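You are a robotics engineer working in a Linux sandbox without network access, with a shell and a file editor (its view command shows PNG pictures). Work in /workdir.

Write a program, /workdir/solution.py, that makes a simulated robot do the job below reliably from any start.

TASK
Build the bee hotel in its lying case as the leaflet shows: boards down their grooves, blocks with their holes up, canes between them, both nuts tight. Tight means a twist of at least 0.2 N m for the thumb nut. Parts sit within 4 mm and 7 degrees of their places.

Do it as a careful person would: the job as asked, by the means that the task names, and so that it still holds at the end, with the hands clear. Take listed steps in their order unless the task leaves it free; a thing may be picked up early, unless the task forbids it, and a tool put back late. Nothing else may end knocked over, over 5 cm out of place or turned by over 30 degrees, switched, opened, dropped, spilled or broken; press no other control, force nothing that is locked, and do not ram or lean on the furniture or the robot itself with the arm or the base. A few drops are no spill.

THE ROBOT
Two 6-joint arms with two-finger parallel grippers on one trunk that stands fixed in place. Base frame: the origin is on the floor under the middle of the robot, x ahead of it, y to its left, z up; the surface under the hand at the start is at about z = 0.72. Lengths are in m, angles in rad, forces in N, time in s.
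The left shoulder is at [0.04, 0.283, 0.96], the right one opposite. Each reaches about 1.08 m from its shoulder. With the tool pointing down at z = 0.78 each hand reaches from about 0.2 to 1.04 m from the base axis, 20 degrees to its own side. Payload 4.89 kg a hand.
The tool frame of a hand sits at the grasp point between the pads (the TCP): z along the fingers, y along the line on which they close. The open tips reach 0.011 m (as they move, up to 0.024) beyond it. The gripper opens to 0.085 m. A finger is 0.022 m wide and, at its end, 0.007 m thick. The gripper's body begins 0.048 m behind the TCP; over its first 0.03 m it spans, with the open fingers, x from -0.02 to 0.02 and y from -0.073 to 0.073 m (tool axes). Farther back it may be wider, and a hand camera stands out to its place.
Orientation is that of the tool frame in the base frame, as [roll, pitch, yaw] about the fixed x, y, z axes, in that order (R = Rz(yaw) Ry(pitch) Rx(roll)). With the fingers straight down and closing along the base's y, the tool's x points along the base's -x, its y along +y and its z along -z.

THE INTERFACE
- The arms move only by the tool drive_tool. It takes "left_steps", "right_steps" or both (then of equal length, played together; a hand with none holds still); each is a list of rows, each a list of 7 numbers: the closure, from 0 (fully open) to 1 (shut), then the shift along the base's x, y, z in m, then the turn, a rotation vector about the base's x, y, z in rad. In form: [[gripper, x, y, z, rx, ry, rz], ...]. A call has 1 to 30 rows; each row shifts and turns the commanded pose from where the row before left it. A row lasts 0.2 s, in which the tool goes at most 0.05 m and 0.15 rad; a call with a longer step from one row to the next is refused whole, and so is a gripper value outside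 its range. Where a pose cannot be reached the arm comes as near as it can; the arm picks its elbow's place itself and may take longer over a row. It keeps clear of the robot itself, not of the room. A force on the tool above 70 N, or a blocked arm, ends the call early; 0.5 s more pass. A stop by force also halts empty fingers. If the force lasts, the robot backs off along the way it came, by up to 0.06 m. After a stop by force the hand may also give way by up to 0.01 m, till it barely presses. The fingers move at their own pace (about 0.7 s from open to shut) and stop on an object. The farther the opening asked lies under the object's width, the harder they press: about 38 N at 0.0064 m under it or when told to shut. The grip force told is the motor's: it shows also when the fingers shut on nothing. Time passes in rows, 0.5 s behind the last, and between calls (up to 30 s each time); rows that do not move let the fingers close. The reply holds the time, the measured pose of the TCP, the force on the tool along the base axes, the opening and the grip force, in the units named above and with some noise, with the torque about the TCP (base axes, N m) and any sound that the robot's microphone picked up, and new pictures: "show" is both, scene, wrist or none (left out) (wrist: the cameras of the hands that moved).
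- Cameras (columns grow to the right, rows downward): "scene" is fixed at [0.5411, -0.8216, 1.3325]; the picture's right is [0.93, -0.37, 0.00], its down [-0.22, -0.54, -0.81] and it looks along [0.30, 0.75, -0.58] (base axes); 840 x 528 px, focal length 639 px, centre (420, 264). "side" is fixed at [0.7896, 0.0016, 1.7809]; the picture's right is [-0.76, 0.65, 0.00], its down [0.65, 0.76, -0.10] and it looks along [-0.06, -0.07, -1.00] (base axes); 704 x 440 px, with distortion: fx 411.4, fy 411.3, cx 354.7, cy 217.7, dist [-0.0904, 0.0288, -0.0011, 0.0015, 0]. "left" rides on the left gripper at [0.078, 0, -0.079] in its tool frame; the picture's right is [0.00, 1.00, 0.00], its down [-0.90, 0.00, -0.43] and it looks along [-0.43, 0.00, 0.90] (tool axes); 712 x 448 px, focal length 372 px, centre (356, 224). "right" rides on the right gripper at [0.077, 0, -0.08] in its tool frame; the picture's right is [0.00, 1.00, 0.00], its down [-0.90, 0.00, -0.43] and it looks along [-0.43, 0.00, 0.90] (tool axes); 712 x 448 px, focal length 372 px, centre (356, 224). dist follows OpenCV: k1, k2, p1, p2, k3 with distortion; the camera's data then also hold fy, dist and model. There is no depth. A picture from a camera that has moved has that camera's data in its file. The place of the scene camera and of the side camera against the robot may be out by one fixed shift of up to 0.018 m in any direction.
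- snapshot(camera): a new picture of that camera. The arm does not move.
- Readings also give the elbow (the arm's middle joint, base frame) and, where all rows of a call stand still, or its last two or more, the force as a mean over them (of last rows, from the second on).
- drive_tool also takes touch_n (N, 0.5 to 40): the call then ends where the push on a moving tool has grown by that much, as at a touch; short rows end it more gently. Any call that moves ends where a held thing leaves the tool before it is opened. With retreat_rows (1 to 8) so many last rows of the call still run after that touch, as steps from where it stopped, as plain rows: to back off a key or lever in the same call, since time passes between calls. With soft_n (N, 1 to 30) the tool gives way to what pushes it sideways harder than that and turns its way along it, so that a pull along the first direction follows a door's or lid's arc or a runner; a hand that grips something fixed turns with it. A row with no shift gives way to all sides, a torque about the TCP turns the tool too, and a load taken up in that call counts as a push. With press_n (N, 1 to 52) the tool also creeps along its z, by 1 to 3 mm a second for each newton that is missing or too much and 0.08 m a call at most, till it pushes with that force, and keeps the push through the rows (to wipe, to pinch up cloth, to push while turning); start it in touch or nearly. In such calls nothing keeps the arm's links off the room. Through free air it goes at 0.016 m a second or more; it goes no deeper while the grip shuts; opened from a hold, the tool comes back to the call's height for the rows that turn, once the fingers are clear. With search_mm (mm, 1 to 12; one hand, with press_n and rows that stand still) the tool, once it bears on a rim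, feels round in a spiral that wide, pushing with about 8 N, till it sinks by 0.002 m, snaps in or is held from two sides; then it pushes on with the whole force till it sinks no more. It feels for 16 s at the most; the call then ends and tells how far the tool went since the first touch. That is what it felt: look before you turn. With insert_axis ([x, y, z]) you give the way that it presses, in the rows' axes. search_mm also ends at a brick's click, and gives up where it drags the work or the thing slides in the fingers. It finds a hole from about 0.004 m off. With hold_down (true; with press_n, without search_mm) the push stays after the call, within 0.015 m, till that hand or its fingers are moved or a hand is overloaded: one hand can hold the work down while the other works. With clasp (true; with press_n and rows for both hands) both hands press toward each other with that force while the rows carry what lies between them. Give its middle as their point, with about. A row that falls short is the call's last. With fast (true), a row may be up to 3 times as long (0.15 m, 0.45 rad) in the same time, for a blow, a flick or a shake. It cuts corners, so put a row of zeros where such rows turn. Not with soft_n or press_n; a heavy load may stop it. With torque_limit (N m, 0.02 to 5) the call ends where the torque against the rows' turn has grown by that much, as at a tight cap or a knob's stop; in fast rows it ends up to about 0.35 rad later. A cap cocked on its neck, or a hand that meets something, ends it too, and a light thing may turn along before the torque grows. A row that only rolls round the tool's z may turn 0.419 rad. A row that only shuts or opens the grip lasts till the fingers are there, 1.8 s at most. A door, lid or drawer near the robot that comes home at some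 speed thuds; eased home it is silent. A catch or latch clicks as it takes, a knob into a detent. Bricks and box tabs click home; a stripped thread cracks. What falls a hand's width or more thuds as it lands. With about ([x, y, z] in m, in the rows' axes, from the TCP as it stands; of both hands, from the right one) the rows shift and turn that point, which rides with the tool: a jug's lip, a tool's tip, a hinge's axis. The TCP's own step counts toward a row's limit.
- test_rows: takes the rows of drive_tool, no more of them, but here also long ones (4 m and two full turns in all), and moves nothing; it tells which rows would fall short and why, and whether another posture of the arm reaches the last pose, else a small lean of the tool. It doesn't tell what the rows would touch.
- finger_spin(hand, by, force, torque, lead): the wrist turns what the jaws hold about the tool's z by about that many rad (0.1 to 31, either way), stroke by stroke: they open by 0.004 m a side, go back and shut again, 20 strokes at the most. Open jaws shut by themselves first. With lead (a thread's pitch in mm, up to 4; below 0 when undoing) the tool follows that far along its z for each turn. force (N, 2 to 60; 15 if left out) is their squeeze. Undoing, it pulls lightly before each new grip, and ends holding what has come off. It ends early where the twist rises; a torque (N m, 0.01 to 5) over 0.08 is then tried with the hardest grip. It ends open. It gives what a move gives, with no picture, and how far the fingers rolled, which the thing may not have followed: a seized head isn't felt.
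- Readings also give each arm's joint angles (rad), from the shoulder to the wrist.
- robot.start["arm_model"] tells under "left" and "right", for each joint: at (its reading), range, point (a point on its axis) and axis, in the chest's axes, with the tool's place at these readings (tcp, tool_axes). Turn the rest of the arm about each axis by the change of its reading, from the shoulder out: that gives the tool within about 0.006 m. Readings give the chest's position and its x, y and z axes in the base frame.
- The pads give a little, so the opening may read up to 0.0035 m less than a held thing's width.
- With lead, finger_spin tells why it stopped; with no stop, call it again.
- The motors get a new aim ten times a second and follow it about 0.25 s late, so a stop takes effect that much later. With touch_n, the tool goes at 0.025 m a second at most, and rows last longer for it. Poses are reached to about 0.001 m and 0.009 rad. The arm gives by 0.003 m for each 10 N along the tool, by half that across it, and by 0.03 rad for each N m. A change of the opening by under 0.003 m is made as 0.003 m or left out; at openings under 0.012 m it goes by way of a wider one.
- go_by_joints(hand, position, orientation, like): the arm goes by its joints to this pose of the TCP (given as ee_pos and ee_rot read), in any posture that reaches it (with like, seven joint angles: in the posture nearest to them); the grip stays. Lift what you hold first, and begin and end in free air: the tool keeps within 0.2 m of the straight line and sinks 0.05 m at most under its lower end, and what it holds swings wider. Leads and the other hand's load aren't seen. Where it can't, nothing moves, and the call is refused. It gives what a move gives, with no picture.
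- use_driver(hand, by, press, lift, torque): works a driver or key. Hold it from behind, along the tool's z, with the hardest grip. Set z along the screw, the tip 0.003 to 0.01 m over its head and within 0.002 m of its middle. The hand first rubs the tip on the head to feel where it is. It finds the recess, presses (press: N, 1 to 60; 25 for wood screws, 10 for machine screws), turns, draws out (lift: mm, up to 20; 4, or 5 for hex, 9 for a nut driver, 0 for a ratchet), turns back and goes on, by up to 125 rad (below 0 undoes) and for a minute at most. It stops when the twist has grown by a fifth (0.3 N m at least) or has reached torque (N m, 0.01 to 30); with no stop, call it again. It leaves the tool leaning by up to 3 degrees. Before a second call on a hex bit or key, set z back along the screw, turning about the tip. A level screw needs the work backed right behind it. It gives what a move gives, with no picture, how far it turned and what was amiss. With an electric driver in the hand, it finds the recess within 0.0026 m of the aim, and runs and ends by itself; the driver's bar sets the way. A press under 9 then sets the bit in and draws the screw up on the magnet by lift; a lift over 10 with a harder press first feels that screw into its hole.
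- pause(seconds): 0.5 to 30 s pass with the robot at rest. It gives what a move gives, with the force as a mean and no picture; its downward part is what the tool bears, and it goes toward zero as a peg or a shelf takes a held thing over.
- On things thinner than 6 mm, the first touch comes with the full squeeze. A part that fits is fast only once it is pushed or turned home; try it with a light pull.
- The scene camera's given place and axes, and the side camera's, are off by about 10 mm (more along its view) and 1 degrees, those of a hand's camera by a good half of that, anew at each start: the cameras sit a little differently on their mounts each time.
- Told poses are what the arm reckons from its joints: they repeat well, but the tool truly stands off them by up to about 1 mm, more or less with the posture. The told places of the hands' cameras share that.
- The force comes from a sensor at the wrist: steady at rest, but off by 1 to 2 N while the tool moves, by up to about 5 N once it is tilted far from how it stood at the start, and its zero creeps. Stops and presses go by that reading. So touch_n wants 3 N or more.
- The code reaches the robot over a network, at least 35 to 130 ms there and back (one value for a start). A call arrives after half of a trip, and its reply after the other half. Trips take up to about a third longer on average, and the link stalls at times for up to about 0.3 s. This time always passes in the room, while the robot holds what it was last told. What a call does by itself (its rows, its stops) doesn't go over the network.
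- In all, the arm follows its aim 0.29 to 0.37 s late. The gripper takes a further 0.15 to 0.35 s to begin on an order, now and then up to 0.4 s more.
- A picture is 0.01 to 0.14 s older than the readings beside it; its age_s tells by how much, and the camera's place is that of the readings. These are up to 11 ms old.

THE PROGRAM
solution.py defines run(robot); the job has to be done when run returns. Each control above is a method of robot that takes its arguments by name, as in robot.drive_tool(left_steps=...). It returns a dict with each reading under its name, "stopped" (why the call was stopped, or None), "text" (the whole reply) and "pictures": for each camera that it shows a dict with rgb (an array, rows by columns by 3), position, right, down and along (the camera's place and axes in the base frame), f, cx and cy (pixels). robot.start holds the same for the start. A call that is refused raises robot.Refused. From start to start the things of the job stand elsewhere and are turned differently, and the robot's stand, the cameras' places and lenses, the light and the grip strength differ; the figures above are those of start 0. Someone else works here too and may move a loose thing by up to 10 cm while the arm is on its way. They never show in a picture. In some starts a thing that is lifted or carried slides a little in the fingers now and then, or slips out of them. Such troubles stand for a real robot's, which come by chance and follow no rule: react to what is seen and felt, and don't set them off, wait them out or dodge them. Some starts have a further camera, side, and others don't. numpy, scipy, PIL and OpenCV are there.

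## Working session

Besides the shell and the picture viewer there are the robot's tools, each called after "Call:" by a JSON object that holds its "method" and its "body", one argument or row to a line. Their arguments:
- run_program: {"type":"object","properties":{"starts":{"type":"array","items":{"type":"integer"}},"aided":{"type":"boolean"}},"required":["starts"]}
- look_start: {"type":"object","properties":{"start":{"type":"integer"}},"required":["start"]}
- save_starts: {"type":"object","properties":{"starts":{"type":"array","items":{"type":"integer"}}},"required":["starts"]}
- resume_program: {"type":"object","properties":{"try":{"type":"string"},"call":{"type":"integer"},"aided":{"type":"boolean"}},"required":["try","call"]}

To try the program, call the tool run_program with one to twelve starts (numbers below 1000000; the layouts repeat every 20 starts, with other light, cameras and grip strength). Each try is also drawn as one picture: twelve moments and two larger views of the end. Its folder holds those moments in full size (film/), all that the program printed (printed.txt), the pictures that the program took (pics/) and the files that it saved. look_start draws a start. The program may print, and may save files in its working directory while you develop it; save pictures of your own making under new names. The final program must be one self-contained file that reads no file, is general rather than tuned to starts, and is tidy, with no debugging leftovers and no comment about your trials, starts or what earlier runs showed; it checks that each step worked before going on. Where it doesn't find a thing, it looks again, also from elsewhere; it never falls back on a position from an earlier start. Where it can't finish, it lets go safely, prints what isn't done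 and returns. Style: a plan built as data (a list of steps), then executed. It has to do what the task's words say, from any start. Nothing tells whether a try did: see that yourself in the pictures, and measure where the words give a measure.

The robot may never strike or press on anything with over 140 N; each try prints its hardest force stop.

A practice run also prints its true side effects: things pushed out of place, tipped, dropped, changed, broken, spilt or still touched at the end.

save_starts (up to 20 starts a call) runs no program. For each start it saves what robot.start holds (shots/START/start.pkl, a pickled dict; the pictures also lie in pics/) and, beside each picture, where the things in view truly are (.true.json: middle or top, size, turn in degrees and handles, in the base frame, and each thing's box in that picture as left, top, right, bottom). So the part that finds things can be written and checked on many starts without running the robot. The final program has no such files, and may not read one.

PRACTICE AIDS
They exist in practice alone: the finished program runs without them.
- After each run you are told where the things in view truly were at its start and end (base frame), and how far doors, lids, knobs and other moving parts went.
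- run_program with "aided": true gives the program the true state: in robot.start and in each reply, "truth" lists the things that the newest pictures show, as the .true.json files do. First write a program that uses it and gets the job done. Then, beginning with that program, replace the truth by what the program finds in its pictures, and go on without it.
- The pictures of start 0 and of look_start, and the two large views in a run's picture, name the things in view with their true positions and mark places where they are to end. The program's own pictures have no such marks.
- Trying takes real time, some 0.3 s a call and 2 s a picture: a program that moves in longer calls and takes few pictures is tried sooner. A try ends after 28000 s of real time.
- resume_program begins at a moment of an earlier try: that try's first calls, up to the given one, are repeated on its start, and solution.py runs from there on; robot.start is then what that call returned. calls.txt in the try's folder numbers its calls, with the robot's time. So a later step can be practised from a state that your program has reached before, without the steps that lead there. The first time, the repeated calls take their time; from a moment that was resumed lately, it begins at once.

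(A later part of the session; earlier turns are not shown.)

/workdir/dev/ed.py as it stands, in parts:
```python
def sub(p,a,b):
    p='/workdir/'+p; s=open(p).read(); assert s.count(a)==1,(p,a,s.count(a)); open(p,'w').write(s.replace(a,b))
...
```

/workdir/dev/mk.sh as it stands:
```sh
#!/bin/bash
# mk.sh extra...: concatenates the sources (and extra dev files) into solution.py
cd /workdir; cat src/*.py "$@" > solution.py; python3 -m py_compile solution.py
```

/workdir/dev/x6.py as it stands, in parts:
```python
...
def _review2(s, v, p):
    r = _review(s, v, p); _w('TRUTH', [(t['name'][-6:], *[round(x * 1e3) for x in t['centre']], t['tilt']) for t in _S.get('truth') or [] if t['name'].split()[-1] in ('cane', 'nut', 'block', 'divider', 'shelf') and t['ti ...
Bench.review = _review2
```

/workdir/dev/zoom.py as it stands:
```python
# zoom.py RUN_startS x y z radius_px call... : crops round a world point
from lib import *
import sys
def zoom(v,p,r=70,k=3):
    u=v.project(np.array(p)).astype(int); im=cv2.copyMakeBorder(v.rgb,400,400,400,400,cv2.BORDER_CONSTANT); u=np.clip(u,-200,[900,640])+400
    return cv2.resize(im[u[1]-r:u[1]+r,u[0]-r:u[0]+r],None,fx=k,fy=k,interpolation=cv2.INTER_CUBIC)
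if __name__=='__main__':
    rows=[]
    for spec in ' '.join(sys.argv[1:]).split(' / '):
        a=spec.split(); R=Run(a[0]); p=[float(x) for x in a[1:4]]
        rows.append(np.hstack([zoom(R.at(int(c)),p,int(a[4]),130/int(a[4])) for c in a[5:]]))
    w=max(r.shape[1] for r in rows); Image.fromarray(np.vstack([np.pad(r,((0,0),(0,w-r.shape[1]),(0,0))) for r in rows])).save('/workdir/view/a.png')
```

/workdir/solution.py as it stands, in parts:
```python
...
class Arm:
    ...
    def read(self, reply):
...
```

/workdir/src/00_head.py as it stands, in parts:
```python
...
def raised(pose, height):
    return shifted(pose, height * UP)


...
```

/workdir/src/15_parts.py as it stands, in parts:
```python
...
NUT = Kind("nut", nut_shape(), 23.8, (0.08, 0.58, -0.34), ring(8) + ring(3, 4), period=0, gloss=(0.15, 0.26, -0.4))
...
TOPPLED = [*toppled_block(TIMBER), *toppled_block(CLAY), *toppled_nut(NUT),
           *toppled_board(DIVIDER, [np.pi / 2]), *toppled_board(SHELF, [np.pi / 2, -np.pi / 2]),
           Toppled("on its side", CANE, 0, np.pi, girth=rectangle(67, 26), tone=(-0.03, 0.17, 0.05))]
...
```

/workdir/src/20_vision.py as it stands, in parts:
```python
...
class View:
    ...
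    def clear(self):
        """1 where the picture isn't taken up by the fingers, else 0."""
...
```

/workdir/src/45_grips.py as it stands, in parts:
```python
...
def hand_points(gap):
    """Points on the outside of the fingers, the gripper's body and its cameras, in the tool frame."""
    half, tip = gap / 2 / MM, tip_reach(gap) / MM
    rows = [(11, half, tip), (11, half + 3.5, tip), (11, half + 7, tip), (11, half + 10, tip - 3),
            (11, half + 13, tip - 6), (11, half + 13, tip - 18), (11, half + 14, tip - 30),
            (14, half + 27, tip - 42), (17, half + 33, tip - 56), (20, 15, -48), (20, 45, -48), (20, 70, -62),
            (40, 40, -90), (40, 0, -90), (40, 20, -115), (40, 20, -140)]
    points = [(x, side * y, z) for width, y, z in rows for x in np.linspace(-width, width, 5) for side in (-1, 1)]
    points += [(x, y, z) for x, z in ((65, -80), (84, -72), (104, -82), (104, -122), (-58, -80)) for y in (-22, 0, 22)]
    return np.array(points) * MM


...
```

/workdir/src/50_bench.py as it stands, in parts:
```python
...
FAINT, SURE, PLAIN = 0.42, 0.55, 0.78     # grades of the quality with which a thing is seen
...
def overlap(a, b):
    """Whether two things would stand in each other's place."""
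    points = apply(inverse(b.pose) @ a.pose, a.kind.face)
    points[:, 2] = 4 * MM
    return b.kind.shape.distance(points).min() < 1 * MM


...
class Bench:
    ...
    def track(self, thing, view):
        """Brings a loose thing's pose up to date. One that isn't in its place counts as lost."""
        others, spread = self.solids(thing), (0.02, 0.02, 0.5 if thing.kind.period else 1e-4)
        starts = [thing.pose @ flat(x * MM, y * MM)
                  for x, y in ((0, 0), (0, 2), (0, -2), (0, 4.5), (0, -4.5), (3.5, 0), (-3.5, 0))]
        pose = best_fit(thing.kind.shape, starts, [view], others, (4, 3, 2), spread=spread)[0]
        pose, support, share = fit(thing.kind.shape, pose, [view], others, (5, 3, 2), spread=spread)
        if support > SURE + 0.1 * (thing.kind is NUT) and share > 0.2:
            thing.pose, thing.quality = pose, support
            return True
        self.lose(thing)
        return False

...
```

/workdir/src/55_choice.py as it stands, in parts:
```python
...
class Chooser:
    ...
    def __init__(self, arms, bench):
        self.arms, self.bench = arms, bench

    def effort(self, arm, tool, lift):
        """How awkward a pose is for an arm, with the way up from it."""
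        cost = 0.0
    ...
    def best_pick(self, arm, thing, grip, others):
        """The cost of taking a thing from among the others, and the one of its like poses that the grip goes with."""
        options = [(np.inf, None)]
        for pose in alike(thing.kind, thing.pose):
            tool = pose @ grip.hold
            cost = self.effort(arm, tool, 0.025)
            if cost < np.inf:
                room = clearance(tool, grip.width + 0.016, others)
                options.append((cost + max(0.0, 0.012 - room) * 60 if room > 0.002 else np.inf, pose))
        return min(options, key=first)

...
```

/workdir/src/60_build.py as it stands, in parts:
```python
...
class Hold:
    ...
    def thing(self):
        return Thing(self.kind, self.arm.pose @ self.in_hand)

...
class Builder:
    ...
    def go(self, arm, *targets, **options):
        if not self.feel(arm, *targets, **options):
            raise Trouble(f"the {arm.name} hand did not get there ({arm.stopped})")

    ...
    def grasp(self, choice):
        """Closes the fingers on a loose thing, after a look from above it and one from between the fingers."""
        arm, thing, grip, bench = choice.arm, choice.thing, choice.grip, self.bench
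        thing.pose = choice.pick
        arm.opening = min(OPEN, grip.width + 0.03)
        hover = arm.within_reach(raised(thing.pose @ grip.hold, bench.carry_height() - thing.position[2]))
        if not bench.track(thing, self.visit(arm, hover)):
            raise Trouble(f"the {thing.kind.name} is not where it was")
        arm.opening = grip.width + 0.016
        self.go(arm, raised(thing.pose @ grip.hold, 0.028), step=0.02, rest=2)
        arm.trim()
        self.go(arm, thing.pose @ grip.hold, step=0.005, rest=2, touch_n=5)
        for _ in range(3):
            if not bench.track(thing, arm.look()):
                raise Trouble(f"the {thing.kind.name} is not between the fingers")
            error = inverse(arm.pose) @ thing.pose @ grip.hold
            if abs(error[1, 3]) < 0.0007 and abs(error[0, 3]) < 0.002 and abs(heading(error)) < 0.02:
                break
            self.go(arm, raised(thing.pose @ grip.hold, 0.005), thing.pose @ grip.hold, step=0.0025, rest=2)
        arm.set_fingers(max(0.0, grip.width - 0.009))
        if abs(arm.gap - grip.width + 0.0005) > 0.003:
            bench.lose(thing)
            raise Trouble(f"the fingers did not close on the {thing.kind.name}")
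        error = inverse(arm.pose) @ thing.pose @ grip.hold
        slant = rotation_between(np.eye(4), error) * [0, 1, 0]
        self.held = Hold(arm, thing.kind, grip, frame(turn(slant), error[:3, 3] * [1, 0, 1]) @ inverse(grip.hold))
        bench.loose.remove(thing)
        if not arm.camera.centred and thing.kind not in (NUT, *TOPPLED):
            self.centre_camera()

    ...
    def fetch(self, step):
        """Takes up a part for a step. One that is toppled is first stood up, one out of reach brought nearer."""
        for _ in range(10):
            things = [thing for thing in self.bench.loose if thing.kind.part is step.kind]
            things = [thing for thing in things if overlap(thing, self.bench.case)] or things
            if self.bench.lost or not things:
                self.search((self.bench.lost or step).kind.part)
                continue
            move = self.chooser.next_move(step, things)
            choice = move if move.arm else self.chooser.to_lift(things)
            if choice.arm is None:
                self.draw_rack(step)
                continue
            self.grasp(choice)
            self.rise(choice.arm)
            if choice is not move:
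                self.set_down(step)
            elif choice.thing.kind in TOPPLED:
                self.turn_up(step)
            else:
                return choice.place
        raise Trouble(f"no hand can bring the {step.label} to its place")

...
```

```bash
cd /workdir && grep -h "track .*\( on \|upside\|lying\)" runs/019_start*/log.txt | sed -E 's/.*track (.*) (True|False) q([0-9.]+).*/\1 \2 \3/' | python -c "
import sys,collections
D=collections.defaultdict(list)
for l in sys.stdin:
    *k,ok,q=l.split(); D[' '.join(k)].append(q if ok=='True' else 'X')
for k,v in D.items(): print(k,len(v),' '.join(sorted(v)[:14]))
"; for s in 2 5; do grep -E "DROP|GRASP|TROUBLE|review|TRUTH|turn_up" runs/019_start$s/log.txt | grep -v "GRASP \(shelf\|divider\|gable\|cane\|nut\|clay block\|timber block\) \(left\|right\)" | cut -c1-150 | sed -E 's/ cpu.*//; s/^\[ *([0-9]+) +[0-9.]+\]/\1/'; echo; done
```

```text
timber block on its side 14 0.67 0.73 0.75 0.75 0.76 0.76 0.77 0.78 0.88 X X X X X
cane on its side 15 0.72 0.72 0.73 0.74 0.76 0.78 0.79 0.80 0.82 0.84 0.85 0.86 0.89 0.91
nut upside down 87 0.77 0.78 0.78 0.80 0.80 0.80 0.80 0.80 0.80 0.81 0.81 0.81 0.81 0.81
timber block on its narrow side 2 0.82 0.84
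timber block upside down 2 0.73 0.79
clay block on its side 5 0.67 0.67 0.76 0.79 0.82
nut on its side 6 0.60 0.73 0.74 0.80 0.80 0.81
nut on its rim 14 0.66 0.67 0.67 0.68 0.68 0.70 0.70 0.72 0.74 0.75 0.78 0.79 0.80 0.80
clay block on its narrow side 6 0.67 0.76 0.80 0.81 0.81 0.87
122 DROP timber block (813 -313 800)
122 TROUBLE fetch dropped timber block
129 review 3 views at (813 -313): timber block(750 -389 720)0.86 timber block on its narrow side(785 -323 720)0.79 hints 
129 TRUTH [(' block', 783, -324, 745, 90)]
156 GRASP timber block on its narrow side right lean 48 gap 38.4
165 turn_up done
172 review 3 views at (560 -60): timber block upside down(561 -59 720)0.82 hints 
172 TRUTH [(' block', 559, -60, 752, 179)]
179 GRASP timber block upside down right lean 48 gap 49.6
188 turn_up done
194 GRASP timber block on its side right lean 48 gap 49.6
203 turn_up done
210 review 3 views at (560 -60): timber block(561 -59 720)0.91 hints 
210 TRUTH []
265 DROP clay block (895 -407 804)
265 TROUBLE fetch dropped clay block
272 review 3 views at (895 -407): clay block on its side(780 -353 720)0.93 hints 
272 TRUTH [(' block', 779, -354, 739, 90)]
278 GRASP clay block on its side right lean 0 gap 49.6
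296 GRASP clay block on its side left lean 48 gap 49.6
305 turn_up done
312 review 3 views at (530 30): clay block(529 30 720)0.85 hints 
312 TRUTH []
317 TROUBLE grasp the clay block is not between the fingers
327 review 3 views at (530 29): clay block(509 102 720)0.84 hints 
327 TRUTH []
472 DROP cane (643 25 805)
472 TROUBLE fetch dropped cane
481 review 3 views at (643 25): cane on its side(619 71 720)0.75 hints 
481 TRUTH [('o cane', 621, 71, 733, 90)]
487 GRASP cane on its side left lean 48 gap 24.8
496 turn_up done
504 review 3 views at (590 30): cane(588 31 720)0.66 hints 
504 TRUTH [('o cane', 590, 31, 753, 180)]
559 DROP nut (798 -497 806)
559 TROUBLE fetch dropped nut
566 review 3 views at (798 -497): nut on its side(794 -473 720)0.78 hints 
566 TRUTH [('o cane', 741, -138, 761, 180)]
622 GRASP nut on its side right lean 48 gap 24.8
631 turn_up done
639 review 3 views at (590 -30): nut(588 -29 720)0.81 hints 
639 TRUTH [('o cane', 741, -139, 761, 180)]

231 DROP cane (691 214 805)
231 TROUBLE fetch dropped cane
238 review 3 views at (691 214): cane on its side(693 277 720)0.79 hints 
238 TRUTH [('o cane', 694, 277, 733, 90)]
268 DROP cane (587 145 805)
268 TROUBLE fetch dropped cane
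275 review 3 views at (587 145): cane on its side(547 154 720)0.82 hints 
275 TRUTH [('o cane', 548, 155, 733, 90), ('o cane', 694, 277, 733, 90)]
326 GRASP cane on its side left lean 48 gap 25.0
335 turn_up done
343 review 3 views at (560 30): cane(559 31 720)0.83 hints 
343 TRUTH [('o cane', 558, 31, 753, 180), ('o cane', 694, 277, 733, 90)]
373 GRASP cane on its side left lean 48 gap 25.0
382 turn_up done
390 review 3 views at (560 30): cane(559 31 720)0.86 hints 
390 TRUTH [('o cane', 707, -62, 761, 180), ('o cane', 558, 31, 753, 180)]
447 DROP nut (695 336 807)
447 TROUBLE fetch dropped nut
451 review 2 views at (695 336): nut upside down(650 294 720)0.84 hints 
451 TRUTH [('o cane', 707, -62, 761, 180), ('o cane', 712, -87, 761, 180), ('mb nut', 649, 294, 732, 180)]
486 GRASP nut upside down left lean 48 gap 25.7
495 turn_up done
501 GRASP nut on its rim left lean 48 gap 25.4
502 TROUBLE fetch the nut on its rim slipped from the fingers
513 review 3 views at (559 30): nut on its rim(595 54 720)0.62 hints 
513 TRUTH [('o cane', 707, -62, 761, 180), ('o cane', 712, -87, 761, 180), ('mb nut', 595, 54, 733, 90)]
519 GRASP nut on its rim left lean 0 gap 25.4
534 GRASP nut on its rim left lean 48 gap 25.0
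543 turn_up done
551 review 3 views at (560 30): nut(558 28 720)0.83 hints 
551 TRUTH [('o cane', 707, -62, 761, 180), ('o cane', 712, -87, 761, 180)]
```

```bash
cd /workdir/dev && cp -r ../src src_019 && cat > t.py <<'E'
from ed import *
sub('src/60_build.py','''            things = [thing for thing in things if overlap(thing, self.bench.case)] or things
''','''            things = ([thing for thing in things if overlap(thing, self.bench.case)]
                      or [thing for thing in things if thing.kind is step.kind] or things)
''')
sub('src/45_grips.py','''            (40, 40, -90), (40, 0, -90), (40, 20, -115), (40, 20, -140)]
    points = [(x, side * y, z) for width, y, z in rows for x in np.linspace(-width, width, 5) for side in (-1, 1)]
    points += [(x, y, z) for x, z in ((65, -80), (84, -72), (104, -82), (104, -122), (-58, -80)) for y in (-22, 0, 22)]
''','''            (40, 40, -90), (40, 0, -90), (40, 30, -105), (42, 30, -122), (42, 30, -140), (42, 30, -165)]
    boxes = [(65, -80), (84, -72), (104, -82), (104, -102), (104, -122), (-59, -78), (-59, -94), (-59, -110), (-59, -126)]
    points = [(x, side * y, z) for width, y, z in rows for x in np.linspace(-width, width, 5) for side in (-1, 1)]
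    points += [(x, y, z) for x, z in boxes for y in (-22, 0, 22)]
''')
sub('src/50_bench.py','''        if support > SURE + 0.1 * (thing.kind is NUT) and share > 0.2:
''','''        if support > (FAINT if thing.kind in TOPPLED else SURE + 0.1 * (thing.kind is NUT)) and share > 0.2:
''')
sub('src/55_choice.py','''        self.arms, self.bench = arms, bench

''','''        self.arms, self.bench = arms, bench
        self.in_vain = []         # poses of the tool at which a thing could not be taken

''')
sub('src/55_choice.py','''            cost = self.effort(arm, tool, 0.025)
            if cost < np.inf:
''','''            failures = sum(np.abs(tool - other).max() < 0.03 for other in self.in_vain)
            cost = self.effort(arm, tool, 0.025) + failures if failures < 2 else np.inf
            if cost < np.inf:
''')
sub('src/60_build.py','''        arm.opening = grip.width + 0.016
        self.go(arm, raised(thing.pose @ grip.hold, 0.028), step=0.02, rest=2)
''','''        arm.opening = grip.width + 0.016
        self.chooser.in_vain.append(thing.pose @ grip.hold)
        self.go(arm, raised(thing.pose @ grip.hold, 0.028), step=0.02, rest=2)
''')
sub('src/60_build.py','''        bench.loose.remove(thing)
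        if not arm''','''        bench.loose.remove(thing)
        self.chooser.in_vain.clear()
        if not arm''')
E
python t.py && time python t2.py | tail -25 && cat t19.py | head -40
```

```text
0 shel:l10 clay:RELAYr16[ 0.56 -0.06] nut:RELAYl8[0.59 0.03] 6s
1 DRAG12/21 shel:l15 divi:l20 nut:RELAYl8[0.59 0.03] 9s
2  5s
3 nut:RELAYl8[0.59 0.06] 6s
4 shel:l5 divi:l5 nut:RELAYl8[0.59 0.03] 5s
5  5s
6  5s
7 shel:l5 nut:RELAYl0[0.59 0.03] 5s
8 clay:RELAYr8[ 0.56 -0.03] nut:RELAYr8[ 0.59 -0.03] 6s
9 nut:RELAYl8[0.59 0.03] 6s
10 nut:RELAYl8[0.53 0.03] 5s
11  5s
12 nut:RELAYr8[0.59 0.06] nut:RELAYl16[0.59 0.06] 6s
13 DRAG0/14 shel:l10 divi:l10 clay:RELAYr8[ 0.59 -0.03] cane:RELAYl0[0.59 0.03] nut:RELAYl8[0.59 0.03] 8s
14 shel:RELAYl10[ 0.5 -0. ] divi:l5 nut:RELAYr8[ 0.59 -0.03] nut:RELAYl8[0.59 0.03] 6s
15  4s
16  5s
17 shel:l15 nut:RELAYl8[0.59 0.03] 4s
18  5s
19 nut:RELAYl8[0.59 0.03] 6s
from t2 import *
import collections
rng=np.random.default_rng(int(sys.argv[1])); names=sys.argv[3:]; res=collections.defaultdict(list)
KS=[k for k in TOPPLED if 'end' not in k.name and 'rim' not in k.name and k.part is not CLAY and (not names or k.part.name.split()[0] in names)]
for n in range(int(sys.argv[2])):
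  for k in KS:
    s=rng.integers(20); B=world(s); b=B.bench; C=B.chooser; steps=[x for x in PLAN if x.kind is k.part]; step=steps[rng.integers(len(steps))]
    for x in PLAN[1:PLAN.index(step)]:
        c=[t for t in b.loose if t.kind is x.kind]
        if c: b.loose.remove(max(c,key=lambda t:t.position[1])); b.built[x.label]=Thing(x.kind,x.seat)
    c=[t for t in b.loose if t.kind is k.part]
    if not c: continue
    t0=max(c,key=lambda t:t.position[1]); b.loose.remove(t0)
    for _ in range(200):
        t=Thing(k,flat(*(t0.position[:2]+rng.uniform(-.09,.09,2)),rng.uniform(0,6.28),TABLE))
        if footprint_gap(t,b.things())>.002 and min(o.kind.shape.distance(apply(inverse(o.pose),apply(t.pose,k.corners*[1,1,0]+.004*UP))).min() for o in b.things())>.002 and b.on_table(t.position,.02): break
    else: continue
    p0=t.position[:2].round(2); b.loose.append(t); out=''; T=time.time()
    for _ in range(8):
        th=[x for x in b.loose if x.kind.part is k.part]; m=C.next_move(step,th); c=m if m.arm else C.to_lift(th)
        if c.arm is None: out+='X'; break
        b.loose.remove(c.thing)
        if c is m and c.thing.kind is k.part:
            if c.thing is t: out+='!'; break
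            continue
        h=Hold(c.arm,c.thing.kind,c.grip,inverse(c.grip.hold)); h=h.turned() if c is m else h
        p=C.free_place(c.arm,h.kind,h.grip,step); out+=('T' if c is m else 'r')
        if p is None: out+='N'; break
        x=Thing(h.kind,p); b.loose.append(x); t=x if c.thing is t else t
    res[k.name].append(out+('' if out[-1]=='!' else f'{s}{p0}')+(f'({time.time()-T:.0f}s)' if time.time()-T>8 else ''))
for k,v in res.items(): print(k,' '.join(v))
real	1m53.510s
user	1m51.842s
sys	0m0.118s
```

```bash
cd /workdir && sed -i 's/^_P = .*/_P = {CANE: .2, NUT: .7, TIMBER: .4, CLAY: .3, DIVIDER: .4, SHELF: .4, GABLE: .6}/' dev/x6.py && sed -i "s/('cane', 'nut', 'block', 'divider', 'shelf') and t\['tilt'\] > 15/('cane', 'nut', 'block', 'divider', 'shelf', 'gable') and 15 < t['tilt'] and not (t['name'].endswith('cane') and t['tilt'] > 170)/" dev/x6.py && dev/mk.sh dev/trace.py dev/x6.py && python -c "import ast;ast.parse(open('solution.py').read())"
```

```text
(no output)
```

Call:
{"method": "run_program", "body": {
  "starts": [6,10,12,3,21,29,33,38],
  "aided": true
}}

```text
start 6: the program ran to its end; ended at 231 s after 104 calls; force stops 0; side effects: none; picture: runs/020_start6/film.png
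truly, at the start (base frame, m): hotel case middle [0.805, -0.048, 0.754], turned -96.0 degrees; grooved shelf middle [0.888, 0.223, 0.75], turned -95.0 degrees; divider middle [0.846, 0.287, 0.75], turned -95.0 degrees; divider middle [0.835, 0.168, 0.75], turned -95.0 degrees; timber block middle [0.766, -0.253, 0.752], turned -60.0 degrees; timber block middle [0.822, -0.366, 0.752], turned -94.0 degrees; clay block middle [0.917, -0.219, 0.752], turned -87.0 degrees; clay block middle [0.891, -0.329, 0.752], turned -107.0 degrees; bamboo cane middle [0.609, 0.013, 0.753], turned -54.0 degrees; bamboo cane middle [0.668, 0.126, 0.753], turned -76.0 degrees; bamboo cane middle [0.777, 0.138, 0.753], turned 136.0 degrees; bamboo cane middle [0.648, 0.223, 0.753], turned 153.0 degrees; bamboo cane middle [0.598, 0.251, 0.753], turned -102.0 degrees; bamboo cane middle [0.701, 0.238, 0.753], turned -85.0 degrees; yellow gable middle [0.632, -0.276, 0.733], turned 46.0 degrees; thumb nut middle [0.762, 0.315, 0.732], turned -9.0 degrees
truly, at the end (base frame, m): hotel case middle [0.805, -0.048, 0.754], turned -96.0 degrees; grooved shelf middle [0.8, -0.048, 0.753], turned -95.0 degrees; divider middle [0.758, -0.014, 0.753], turned 174.0 degrees; divider middle [0.859, 0.185, 0.738], turned -103.0 degrees; timber block middle [0.766, -0.253, 0.752], turned -60.0 degrees; timber block middle [0.822, -0.366, 0.752], turned -94.0 degrees; clay block middle [0.917, -0.219, 0.752], turned -87.0 degrees; clay block middle [0.891, -0.329, 0.752], turned -107.0 degrees; bamboo cane middle [0.609, 0.013, 0.753], turned -54.0 degrees; bamboo cane middle [0.668, 0.126, 0.753], turned -76.0 degrees; bamboo cane middle [0.777, 0.138, 0.753], turned 136.0 degrees; bamboo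 cane middle [0.648, 0.223, 0.753], turned 153.0 degrees; bamboo cane middle [0.598, 0.251, 0.753], turned -102.0 degrees; bamboo cane middle [0.701, 0.238, 0.753], turned -85.0 degrees; yellow gable middle [0.632, -0.276, 0.733], turned 46.0 degrees; thumb nut middle [0.762, 0.315, 0.732], turned -9.0 degrees
right divider: dropped divider
right divider: the right divider is out of reach
right divider: the right divider is out of reach
right divider: the right divider is out of reach
right divider: the right divider is out of reach
Not done: right divider, lower timber block, upper timber block, upper clay block, lower clay block, first cane, second cane, third cane, fourth cane, fifth cane, sixth cane, gable, left nut, right nut
troubles [96, 103, 103, 103, 103] built 2

start 10: the program ran to its end; ended at 464 s after 177 calls; force stops 0; side effects: none; picture: runs/020_start10/film.png
truly, at the start (base frame, m): hotel case middle [0.718, -0.067, 0.754], turned -87.0 degrees; grooved shelf middle [0.897, 0.203, 0.75], turned -91.0 degrees; divider middle [0.85, 0.264, 0.75], turned -91.0 degrees; divider middle [0.848, 0.144, 0.75], turned -91.0 degrees; timber block middle [0.815, -0.256, 0.752], turned -73.0 degrees; timber block middle [0.817, -0.334, 0.752], turned -84.0 degrees; clay block middle [0.888, -0.255, 0.752], turned -91.0 degrees; clay block middle [0.875, -0.366, 0.752], turned -94.0 degrees; bamboo cane middle [0.687, 0.093, 0.753], turned -4.0 degrees; bamboo cane middle [0.878, 0.042, 0.753], turned -81.0 degrees; bamboo cane middle [0.633, 0.167, 0.753], turned -114.0 degrees; bamboo cane middle [0.768, 0.124, 0.753], turned -90.0 degrees; bamboo cane middle [0.725, 0.236, 0.753], turned -99.0 degrees; bamboo cane middle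 [0.781, 0.254, 0.753], turned -59.0 degrees; yellow gable middle [0.653, -0.318, 0.733], turned 29.0 degrees; thumb nut middle [0.853, 0.38, 0.732], turned 51.0 degrees
truly, at the end (base frame, m): hotel case middle [0.718, -0.067, 0.754], turned -87.0 degrees; grooved shelf middle [0.713, -0.068, 0.753], turned -87.0 degrees; divider middle [0.883, 0.25, 0.737], turned -91.0 degrees; divider middle [0.667, -0.04, 0.753], turned 3.0 degrees; timber block middle [0.815, -0.256, 0.752], turned -73.0 degrees; timber block middle [0.817, -0.334, 0.752], turned -84.0 degrees; clay block middle [0.888, -0.255, 0.752], turned -91.0 degrees; clay block middle [0.875, -0.366, 0.752], turned -94.0 degrees; bamboo cane middle [0.687, 0.093, 0.753], turned -4.0 degrees; bamboo cane middle [0.878, 0.042, 0.753], turned -81.0 degrees; bamboo cane middle [0.633, 0.167, 0.753], turned -114.0 degrees; bamboo cane middle [0.768, 0.124, 0.753], turned -90.0 degrees; bamboo cane middle [0.725, 0.236, 0.753], turned -99.0 degrees; bamboo cane middle [0.781, 0.254, 0.753], turned -59.0 degrees; yellow gable middle [0.653, -0.318, 0.733], turned 29.0 degrees; thumb nut middle [0.853, 0.38, 0.732], turned 51.0 degrees
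left divider: dropped divider
right divider: the right divider is out of reach
right divider: the right divider is out of reach
right divider: the right divider is out of reach
right divider: the right divider is out of reach
right divider: the right divider is out of reach
Not done: right divider, lower timber block, upper timber block, upper clay block, lower clay block, first cane, second cane, third cane, fourth cane, fifth cane, sixth cane, gable, left nut, right nut
troubles [93, 176, 176, 176, 176, 176] built 2

start 12: the program ran to its end; ended at 324 s after 143 calls; force stops 0; side effects: none; picture: runs/020_start12/film.png
truly, at the start (base frame, m): hotel case middle [0.689, -0.131, 0.754], turned -91.0 degrees; grooved shelf middle [0.836, 0.156, 0.75], turned -99.0 degrees; divider middle [0.798, 0.223, 0.75], turned -99.0 degrees; divider middle [0.779, 0.105, 0.75], turned -99.0 degrees; timber block middle [0.761, -0.31, 0.752], turned -56.0 degrees; timber block middle [0.759, -0.42, 0.752], turned 44.0 degrees; clay block middle [0.86, -0.312, 0.752], turned -90.0 degrees; clay block middle [0.844, -0.385, 0.752], turned -110.0 degrees; bamboo cane middle [0.658, 0.028, 0.753], turned -91.0 degrees; bamboo cane middle [0.629, 0.084, 0.753], turned -77.0 degrees; bamboo cane middle [0.588, 0.133, 0.753], turned -138.0 degrees; bamboo cane middle [0.682, 0.136, 0.753], turned -95.0 degrees; bamboo cane middle [0.584, 0.23, 0.753], turned -87.0 degrees; bamboo cane middle [0.699, 0.207, 0.753], turned -123.0 degrees; yellow gable middle [0.542, -0.377, 0.733], turned -92.0 degrees; thumb nut middle [0.657, 0.354, 0.732], turned -147.0 degrees
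truly, at the end (base frame, m): hotel case middle [0.689, -0.131, 0.754], turned -91.0 degrees; grooved shelf middle [0.685, -0.131, 0.753], turned -91.0 degrees; divider middle [0.825, 0.21, 0.738], turned -97.0 degrees; divider middle [0.641, -0.1, 0.753], turned 179.0 degrees; timber block middle [0.761, -0.31, 0.752], turned -56.0 degrees; timber block middle [0.759, -0.42, 0.752], turned 44.0 degrees; clay block middle [0.86, -0.312, 0.752], turned -90.0 degrees; clay block middle [0.844, -0.385, 0.752], turned -110.0 degrees; bamboo cane middle [0.658, 0.028, 0.753], turned -91.0 degrees; bamboo cane middle [0.629, 0.084, 0.753], turned -77.0 degrees; bamboo cane middle [0.588, 0.133, 0.753], turned -138.0 degrees; bamboo cane middle [0.682, 0.136, 0.753], turned -95.0 degrees; bamboo cane middle [0.584, 0.23, 0.753], turned -87.0 degrees; bamboo cane middle [0.699, 0.207, 0.753], turned -123.0 degrees; yellow gable middle [0.542, -0.377, 0.733], turned -92.0 degrees; thumb nut middle [0.657, 0.354, 0.732], turned -147.0 degrees
shelf: dropped shelf
left divider: dropped divider
right divider: the right divider is out of reach
right divider: the right divider is out of reach
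right divider: the right divider is out of reach
right divider: the right divider is out of reach
right divider: the right divider is out of reach
Not done: right divider, lower timber block, upper timber block, upper clay block, lower clay block, first cane, second cane, third cane, fourth cane, fifth cane, sixth cane, gable, left nut, right nut
troubles [64, 106, 137, 138, 139, 140, 141] built 2

start 3: the program ran to its end; ended at 1576 s after 659 calls; force stops 0; side effects: none; picture: runs/020_start3/film.png
truly, at the start (base frame, m): hotel case middle [0.688, -0.105, 0.754], turned -88.0 degrees; grooved shelf middle [0.815, 0.148, 0.75], turned -90.0 degrees; divider middle [0.768, 0.208, 0.75], turned -90.0 degrees; divider middle [0.767, 0.088, 0.75], turned -90.0 degrees; timber block middle [0.769, -0.274, 0.752], turned -37.0 degrees; timber block middle [0.828, -0.393, 0.752], turned -134.0 degrees; clay block middle [0.844, -0.224, 0.752], turned -102.0 degrees; clay block middle [0.848, -0.303, 0.752], turned 103.0 degrees; bamboo cane middle [0.634, 0.077, 0.753], turned -63.0 degrees; bamboo cane middle [0.722, 0.087, 0.753], turned -96.0 degrees; bamboo cane middle [0.582, 0.118, 0.753], turned -78.0 degrees; bamboo cane middle [0.706, 0.133, 0.753], turned -76.0 degrees; bamboo cane middle [0.671, 0.242, 0.753], turned -105.0 degrees; bamboo cane middle [0.717, 0.178, 0.753], turned -86.0 degrees; yellow gable middle [0.606, -0.328, 0.733], turned -81.0 degrees; thumb nut middle [0.815, 0.322, 0.732], turned -109.0 degrees
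truly, at the end (base frame, m): hotel case middle [0.687, -0.104, 0.754], turned -88.0 degrees; grooved shelf middle [0.683, -0.104, 0.753], turned -88.0 degrees; divider middle [0.637, -0.075, 0.753], turned -178.0 degrees; divider middle [0.638, -0.135, 0.753], turned -178.0 degrees; timber block middle [0.616, -0.046, 0.76], turned -88.0 degrees; timber block middle [0.659, -0.163, 0.76], turned -88.0 degrees; clay block middle [0.655, -0.045, 0.76], turned -88.0 degrees; clay block middle [0.619, -0.166, 0.76], turned 92.0 degrees; bamboo cane middle [0.636, -0.092, 0.761], turned -85.0 degrees; bamboo cane middle [0.637, -0.118, 0.761], turned 24.0 degrees; bamboo cane middle [0.664, -0.117, 0.761], turned -139.0 degrees; bamboo cane middle [0.611, -0.12, 0.761], turned -107.0 degrees; bamboo cane middle [0.611, -0.093, 0.761], turned -175.0 degrees; bamboo cane middle [0.663, -0.092, 0.761], turned -57.0 degrees; yellow gable middle [0.73, -0.102, 0.783], turned -88.0 degrees; thumb nut middle [0.709, -0.145, 0.79], turned 12.0 degrees
left divider: dropped divider
right divider: dropped divider
lower timber block: dropped timber block
upper timber block: dropped timber block
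fifth cane: dropped cane
gable: dropped gable
gable: the gable is not between the fingers
right nut: dropped nut
The bee hotel is built.
troubles [76, 119, 161, 200, 381, 503, 515, 587] built 16

start 21: the program ran to its end; ended at 298 s after 133 calls; force stops 0; side effects: none; picture: runs/020_start21/film.png
truly, at the start (base frame, m): hotel case middle [0.849, -0.111, 0.754], turned -93.0 degrees; grooved shelf middle [1.008, 0.155, 0.75], turned -86.0 degrees; divider middle [0.956, 0.211, 0.75], turned -86.0 degrees; divider middle [0.964, 0.092, 0.75], turned -86.0 degrees; timber block middle [0.839, -0.304, 0.752], turned 57.0 degrees; timber block middle [0.851, -0.401, 0.752], turned -123.0 degrees; clay block middle [0.932, -0.31, 0.752], turned 4.0 degrees; clay block middle [0.931, -0.423, 0.752], turned -105.0 degrees; bamboo cane middle [0.697, 0.034, 0.753], turned -123.0 degrees; bamboo cane middle [0.785, 0.07, 0.753], turned -97.0 degrees; bamboo cane middle [0.622, 0.03, 0.753], turned -74.0 degrees; bamboo cane middle [0.872, 0.17, 0.753], turned 16.0 degrees; bamboo cane middle [0.77, 0.143, 0.753], turned -73.0 degrees; bamboo cane middle [0.69, 0.159, 0.753], turned -110.0 degrees; yellow gable middle [0.639, -0.413, 0.733], turned 122.0 degrees; thumb nut middle [0.949, 0.31, 0.732], turned -91.0 degrees
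truly, at the end (base frame, m): hotel case middle [0.849, -0.111, 0.754], turned -93.0 degrees; grooved shelf middle [0.845, -0.11, 0.753], turned -93.0 degrees; divider middle [0.889, 0.152, 0.724], turned -83.0 degrees; divider middle [0.801, -0.078, 0.753], turned -3.0 degrees; timber block middle [0.839, -0.304, 0.752], turned 57.0 degrees; timber block middle [0.851, -0.401, 0.752], turned -123.0 degrees; clay block middle [0.932, -0.31, 0.752], turned 4.0 degrees; clay block middle [0.931, -0.423, 0.752], turned -105.0 degrees; bamboo cane middle [0.697, 0.034, 0.753], turned -123.0 degrees; bamboo cane middle [0.785, 0.07, 0.753], turned -97.0 degrees; bamboo cane middle [0.622, 0.03, 0.753], turned -74.0 degrees; bamboo cane middle [0.824, 0.17, 0.733], turned 112.0 degrees; bamboo cane middle [0.77, 0.143, 0.753], turned -73.0 degrees; bamboo cane middle [0.69, 0.159, 0.753], turned -110.0 degrees; yellow gable middle [0.639, -0.413, 0.733], turned 122.0 degrees; thumb nut middle [0.949, 0.31, 0.732], turned -91.0 degrees
left divider: dropped divider
right divider: the right divider is out of reach
right divider: the right divider is out of reach
right divider: the right divider is out of reach
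right divider: the right divider is out of reach
right divider: the right divider is out of reach
Not done: right divider, lower timber block, upper timber block, upper clay block, lower clay block, first cane, second cane, third cane, fourth cane, fifth cane, sixth cane, gable, left nut, right nut
troubles [104, 132, 132, 132, 132, 132] built 2

start 29: the program ran to its end; ended at 332 s after 94 calls; force stops 0; side effects: none; picture: runs/020_start29/film.png
truly, at the start (base frame, m): hotel case middle [0.754, -0.165, 0.754], turned -100.0 degrees; grooved shelf middle [0.913, 0.1, 0.75], turned -101.0 degrees; divider middle [0.877, 0.168, 0.75], turned -101.0 degrees; divider middle [0.854, 0.05, 0.75], turned -101.0 degrees; timber block middle [0.766, -0.352, 0.752], turned -63.0 degrees; timber block middle [0.799, -0.46, 0.752], turned -95.0 degrees; clay block middle [0.914, -0.31, 0.752], turned -79.0 degrees; clay block middle [0.918, -0.428, 0.752], turned -107.0 degrees; bamboo cane middle [0.598, -0.011, 0.753], turned 135.0 degrees; bamboo cane middle [0.736, 0.012, 0.753], turned -83.0 degrees; bamboo cane middle [0.656, 0.059, 0.753], turned -87.0 degrees; bamboo cane middle [0.707, 0.058, 0.753], turned -111.0 degrees; bamboo cane middle [0.657, 0.016, 0.753], turned -91.0 degrees; bamboo cane middle [0.762, 0.074, 0.753], turned 87.0 degrees; yellow gable middle [0.69, -0.49, 0.733], turned -107.0 degrees; thumb nut middle [0.695, 0.248, 0.732], turned -59.0 degrees
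truly, at the end (base frame, m): hotel case middle [0.754, -0.165, 0.754], turned -100.0 degrees; grooved shelf middle [0.941, 0.088, 0.733], turned -101.0 degrees; divider middle [0.877, 0.168, 0.75], turned -101.0 degrees; divider middle [0.854, 0.05, 0.75], turned -101.0 degrees; timber block middle [0.766, -0.352, 0.752], turned -63.0 degrees; timber block middle [0.799, -0.46, 0.752], turned -95.0 degrees; clay block middle [0.914, -0.31, 0.752], turned -79.0 degrees; clay block middle [0.918, -0.428, 0.752], turned -107.0 degrees; bamboo cane middle [0.598, -0.011, 0.753], turned 135.0 degrees; bamboo cane middle [0.736, 0.012, 0.753], turned -83.0 degrees; bamboo cane middle [0.656, 0.059, 0.753], turned -87.0 degrees; bamboo cane middle [0.707, 0.058, 0.753], turned -111.0 degrees; bamboo cane middle [0.657, 0.016, 0.753], turned -91.0 degrees; bamboo cane middle [0.762, 0.074, 0.753], turned 87.0 degrees; yellow gable middle [0.69, -0.49, 0.733], turned -107.0 degrees; thumb nut middle [0.695, 0.248, 0.732], turned -59.0 degrees
shelf: dropped shelf
shelf: the shelf is out of reach
shelf: the shelf is out of reach
shelf: the shelf is out of reach
shelf: the shelf is out of reach
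Not done: shelf, left divider, right divider, lower timber block, upper timber block, upper clay block, lower clay block, first cane, second cane, third cane, fourth cane, fifth cane, sixth cane, gable, left nut, right nut
troubles [54, 93, 93, 93, 93] built 0

start 33: the program ran to its end; ended at 279 s after 132 calls; force stops 0; side effects: none; picture: runs/020_start33/film.png
truly, at the start (base frame, m): hotel case middle [0.849, -0.105, 0.754], turned -77.0 degrees; grooved shelf middle [0.948, 0.17, 0.75], turned -101.0 degrees; divider middle [0.912, 0.237, 0.75], turned -101.0 degrees; divider middle [0.89, 0.119, 0.75], turned -101.0 degrees; timber block middle [0.847, -0.283, 0.752], turned -90.0 degrees; timber block middle [0.792, -0.394, 0.752], turned -93.0 degrees; clay block middle [0.921, -0.307, 0.752], turned -91.0 degrees; clay block middle [0.98, -0.328, 0.752], turned -79.0 degrees; bamboo cane middle [0.675, 0.065, 0.753], turned -90.0 degrees; bamboo cane middle [0.745, 0.089, 0.753], turned 59.0 degrees; bamboo cane middle [0.643, 0.108, 0.753], turned -79.0 degrees; bamboo cane middle [0.799, 0.065, 0.753], turned 135.0 degrees; bamboo cane middle [0.804, 0.141, 0.753], turned 97.0 degrees; bamboo cane middle [0.761, 0.236, 0.753], turned 155.0 degrees; yellow gable middle [0.926, -0.512, 0.733], turned -157.0 degrees; thumb nut middle [0.781, 0.314, 0.732], turned -122.0 degrees
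truly, at the end (base frame, m): hotel case middle [0.848, -0.105, 0.754], turned -77.0 degrees; grooved shelf middle [0.844, -0.106, 0.753], turned -77.0 degrees; divider middle [0.793, -0.087, 0.753], turned 13.0 degrees; divider middle [0.922, 0.133, 0.738], turned -89.0 degrees; timber block middle [0.847, -0.283, 0.752], turned -90.0 degrees; timber block middle [0.792, -0.394, 0.752], turned -93.0 degrees; clay block middle [0.921, -0.307, 0.752], turned -91.0 degrees; clay block middle [0.98, -0.328, 0.752], turned -79.0 degrees; bamboo cane middle [0.675, 0.065, 0.753], turned -90.0 degrees; bamboo cane middle [0.745, 0.089, 0.753], turned 59.0 degrees; bamboo cane middle [0.643, 0.108, 0.753], turned -79.0 degrees; bamboo cane middle [0.799, 0.065, 0.753], turned 135.0 degrees; bamboo cane middle [0.804, 0.141, 0.753], turned 97.0 degrees; bamboo cane middle [0.761, 0.236, 0.753], turned 155.0 degrees; yellow gable middle [0.926, -0.512, 0.733], turned -157.0 degrees; thumb nut middle [0.781, 0.314, 0.732], turned -122.0 degrees
right divider: dropped divider
right divider: the right divider is out of reach
right divider: the right divider is out of reach
right divider: the right divider is out of reach
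right divider: the right divider is out of reach
Not done: right divider, lower timber block, upper timber block, upper clay block, lower clay block, first cane, second cane, third cane, fourth cane, fifth cane, sixth cane, gable, left nut, right nut
troubles [124, 131, 131, 131, 131] built 2

start 38: the program ran to its end; ended at 178 s after 62 calls; force stops 0; side effects: none; picture: runs/020_start38/film.png
truly, at the start (base frame, m): hotel case middle [0.689, -0.054, 0.754], turned -97.0 degrees; grooved shelf middle [0.84, 0.23, 0.75], turned -93.0 degrees; divider middle [0.796, 0.293, 0.75], turned -93.0 degrees; divider middle [0.789, 0.173, 0.75], turned -93.0 degrees; timber block middle [0.732, -0.247, 0.752], turned -89.0 degrees; timber block middle [0.733, -0.33, 0.752], turned -57.0 degrees; clay block middle [0.841, -0.258, 0.752], turned -110.0 degrees; clay block middle [0.825, -0.371, 0.752], turned 86.0 degrees; bamboo cane middle [0.662, 0.129, 0.753], turned 80.0 degrees; bamboo cane middle [0.842, 0.033, 0.753], turned -118.0 degrees; bamboo cane middle [0.587, 0.153, 0.753], turned -122.0 degrees; bamboo cane middle [0.718, 0.149, 0.753], turned -127.0 degrees; bamboo cane middle [0.67, 0.19, 0.753], turned -82.0 degrees; bamboo cane middle [0.683, 0.244, 0.753], turned -99.0 degrees; yellow gable middle [0.504, -0.322, 0.733], turned 93.0 degrees; thumb nut middle [0.657, 0.303, 0.732], turned 115.0 degrees
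truly, at the end (base frame, m): hotel case middle [0.689, -0.054, 0.754], turned -97.0 degrees; grooved shelf middle [0.869, 0.227, 0.734], turned -96.0 degrees; divider middle [0.796, 0.293, 0.75], turned -93.0 degrees; divider middle [0.789, 0.173, 0.75], turned -93.0 degrees; timber block middle [0.732, -0.247, 0.752], turned -89.0 degrees; timber block middle [0.733, -0.33, 0.752], turned -57.0 degrees; clay block middle [0.841, -0.258, 0.752], turned -110.0 degrees; clay block middle [0.825, -0.371, 0.752], turned 86.0 degrees; bamboo cane middle [0.662, 0.129, 0.753], turned 80.0 degrees; bamboo cane middle [0.842, 0.033, 0.753], turned -118.0 degrees; bamboo cane middle [0.587, 0.153, 0.753], turned -122.0 degrees; bamboo cane middle [0.718, 0.149, 0.753], turned -127.0 degrees; bamboo cane middle [0.67, 0.19, 0.753], turned -82.0 degrees; bamboo cane middle [0.683, 0.244, 0.753], turned -99.0 degrees; yellow gable middle [0.504, -0.322, 0.733], turned 93.0 degrees; thumb nut middle [0.657, 0.303, 0.732], turned 115.0 degrees
shelf: dropped shelf
shelf: the shelf is out of reach
shelf: the shelf is out of reach
shelf: the shelf is out of reach
shelf: the shelf is out of reach
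Not done: shelf, left divider, right divider, lower timber block, upper timber block, upper clay block, lower clay block, first cane, second cane, third cane, fourth cane, fifth cane, sixth cane, gable, left nut, right nut
troubles [54, 61, 61, 61, 61] built 0
```

```bash
cd /workdir && for s in 6 10 12 3 21 29 33 38; do echo "== $s"; grep -E "DROP|review|TRUTH|turn_up|GRASP.*(lying|on end)" runs/020_start$s/log.txt | cut -c1-170 | sed -E 's/ cpu.*//; s/^\[ *([0-9]+) +[0-9.]+\]/\1/' | head -9; done; grep -h "slipped" runs/01[0-8]*/log.txt | cut -c1-110
```

```text
== 6
96 DROP divider (835 169 800)
103 review 3 views at (835 169): divider lying flat(858 187 735)0.83 hints 
103 TRUTH [('ivider', 859, 185, 738, 90)]
== 10
93 DROP divider (850 263 800)
100 review 3 views at (850 263):  hints divider lying flat(885 249)0.77 divider lying flat(885 249)0.77 divider lying flat(885 249)0.77 divider lying flat(885 2
100 TRUTH [('ivider', 883, 250, 737, 70)]
107 review 3 views at (885 249):  hints divider(892 172)0.52 divider lying flat(885 212)0.52 divider lying flat(885 144)0.52 divider(846 254)0.52 divider(846 23
107 TRUTH [('ivider', 883, 250, 737, 70)]
114 review 3 views at (885 250):  hints divider lying flat(882 161)0.54 divider(892 172)0.52 divider lying flat(885 212)0.52 divider lying flat(885 144)0.52 div
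114 TRUTH [('ivider', 883, 250, 737, 70)]
133 review 3 views at (867 139):  hints divider(830 110)0.57 divider lying flat(886 250)0.73 divider lying flat(886 249)0.73 divider lying flat(886 251)0.69 div
133 TRUTH [('ivider', 883, 250, 737, 70)]
== 12
64 DROP shelf (837 157 799)
71 review 3 views at (837 157): shelf(836 158 725)0.87 hints 
71 TRUTH []
106 DROP divider (798 225 801)
113 review 3 views at (798 225): divider lying flat(825 211 735)0.90 hints 
113 TRUTH [('ivider', 825, 210, 738, 90)]
== 3
76 DROP divider (767 209 800)
83 review 3 views at (767 209): divider(768 212 725)0.74 cane(671 243 720)0.61 hints 
83 TRUTH []
119 DROP divider (768 88 801)
127 review 3 views at (768 88): divider(770 86 725)0.81 hints 
127 TRUTH []
161 DROP timber block (768 -275 800)
168 review 3 views at (768 -275): timber block(769 -242 720)0.92 clay block(853 -303 720)0.91 hints 
168 TRUTH []
== 21
104 DROP divider (924 195 800)
111 review 3 views at (924 195): divider lying flat(889 151 720)0.85 divider(972 86 725)0.82 cane on its side(823 169 720)0.72 hints 
111 TRUTH [('ivider', 889, 152, 724, 90), ('o cane', 824, 170, 733, 90)]
== 29
54 DROP shelf (914 101 800)
61 review 3 views at (914 101): divider(854 54 720)0.72 divider lying flat(945 104 720)0.61 hints shelf lying flat(885 132)0.66 shelf lying flat(899 105)0.57 s
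61 TRUTH [(' shelf', 941, 88, 733, 111)]
68 review 3 views at (885 132): cane(763 77 720)0.59 hints shelf lying flat(899 105)0.57 shelf lying flat(884 64)0.55 shelf lying flat(892 101)0.55 shelf lying
68 TRUTH [(' shelf', 941, 88, 733, 111)]
75 review 3 views at (897 127): divider lying flat(939 70 720)0.65 hints shelf lying flat(892 103)0.68 shelf lying flat(890 91)0.67 shelf lying flat(890 92)0.6
75 TRUTH [(' shelf', 941, 88, 733, 111)]
93 review 3 views at (415 -334): shelf lying flat(414 -332 709)0.60 hints 
93 TRUTH [(' shelf', 941, 88, 733, 111)]
== 33
124 DROP divider (902 113 801)
131 review 3 views at (902 113): divider lying flat(923 132 735)0.85 hints 
131 TRUTH [('ivider', 922, 133, 738, 90)]
== 38
54 DROP shelf (839 229 800)
61 review 3 views at (839 229): shelf lying flat(868 225 724)0.75 hints 
61 TRUTH [(' shelf', 869, 227, 734, 109)]
[ 603 1087.5] TROUBLE fetch the nut slipped from the fingers
[ 299  516.6] TROUBLE fetch the cane slipped from the fingers
[ 242  423.8] TROUBLE insert the cane slipped from the fingers
[  73  162.7] TROUBLE fetch the divider slipped from the fingers
[ 181  331.2] TROUBLE fetch the clay block slipped from the fingers
[ 226  474.1] skip the cane slipped from the fingers
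[ 366  589.5] TROUBLE insert the gable slipped from the fingers
[ 442  862.4] TROUBLE fetch the nut slipped from the fingers
[ 464  959.6] TROUBLE fetch the nut slipped from the fingers
```

```bash
cd /workdir/dev && python zoom.py 020_start6 .86 .2 .73 130 98 100 103 / 020_start10 .88 .22 .73 130 95 97 100 / 020_start29 .92 .1 .73 130 56 58 61 / 020_start38 .85 .23 .73 130 56 58 61
```

```text
(no output)
```

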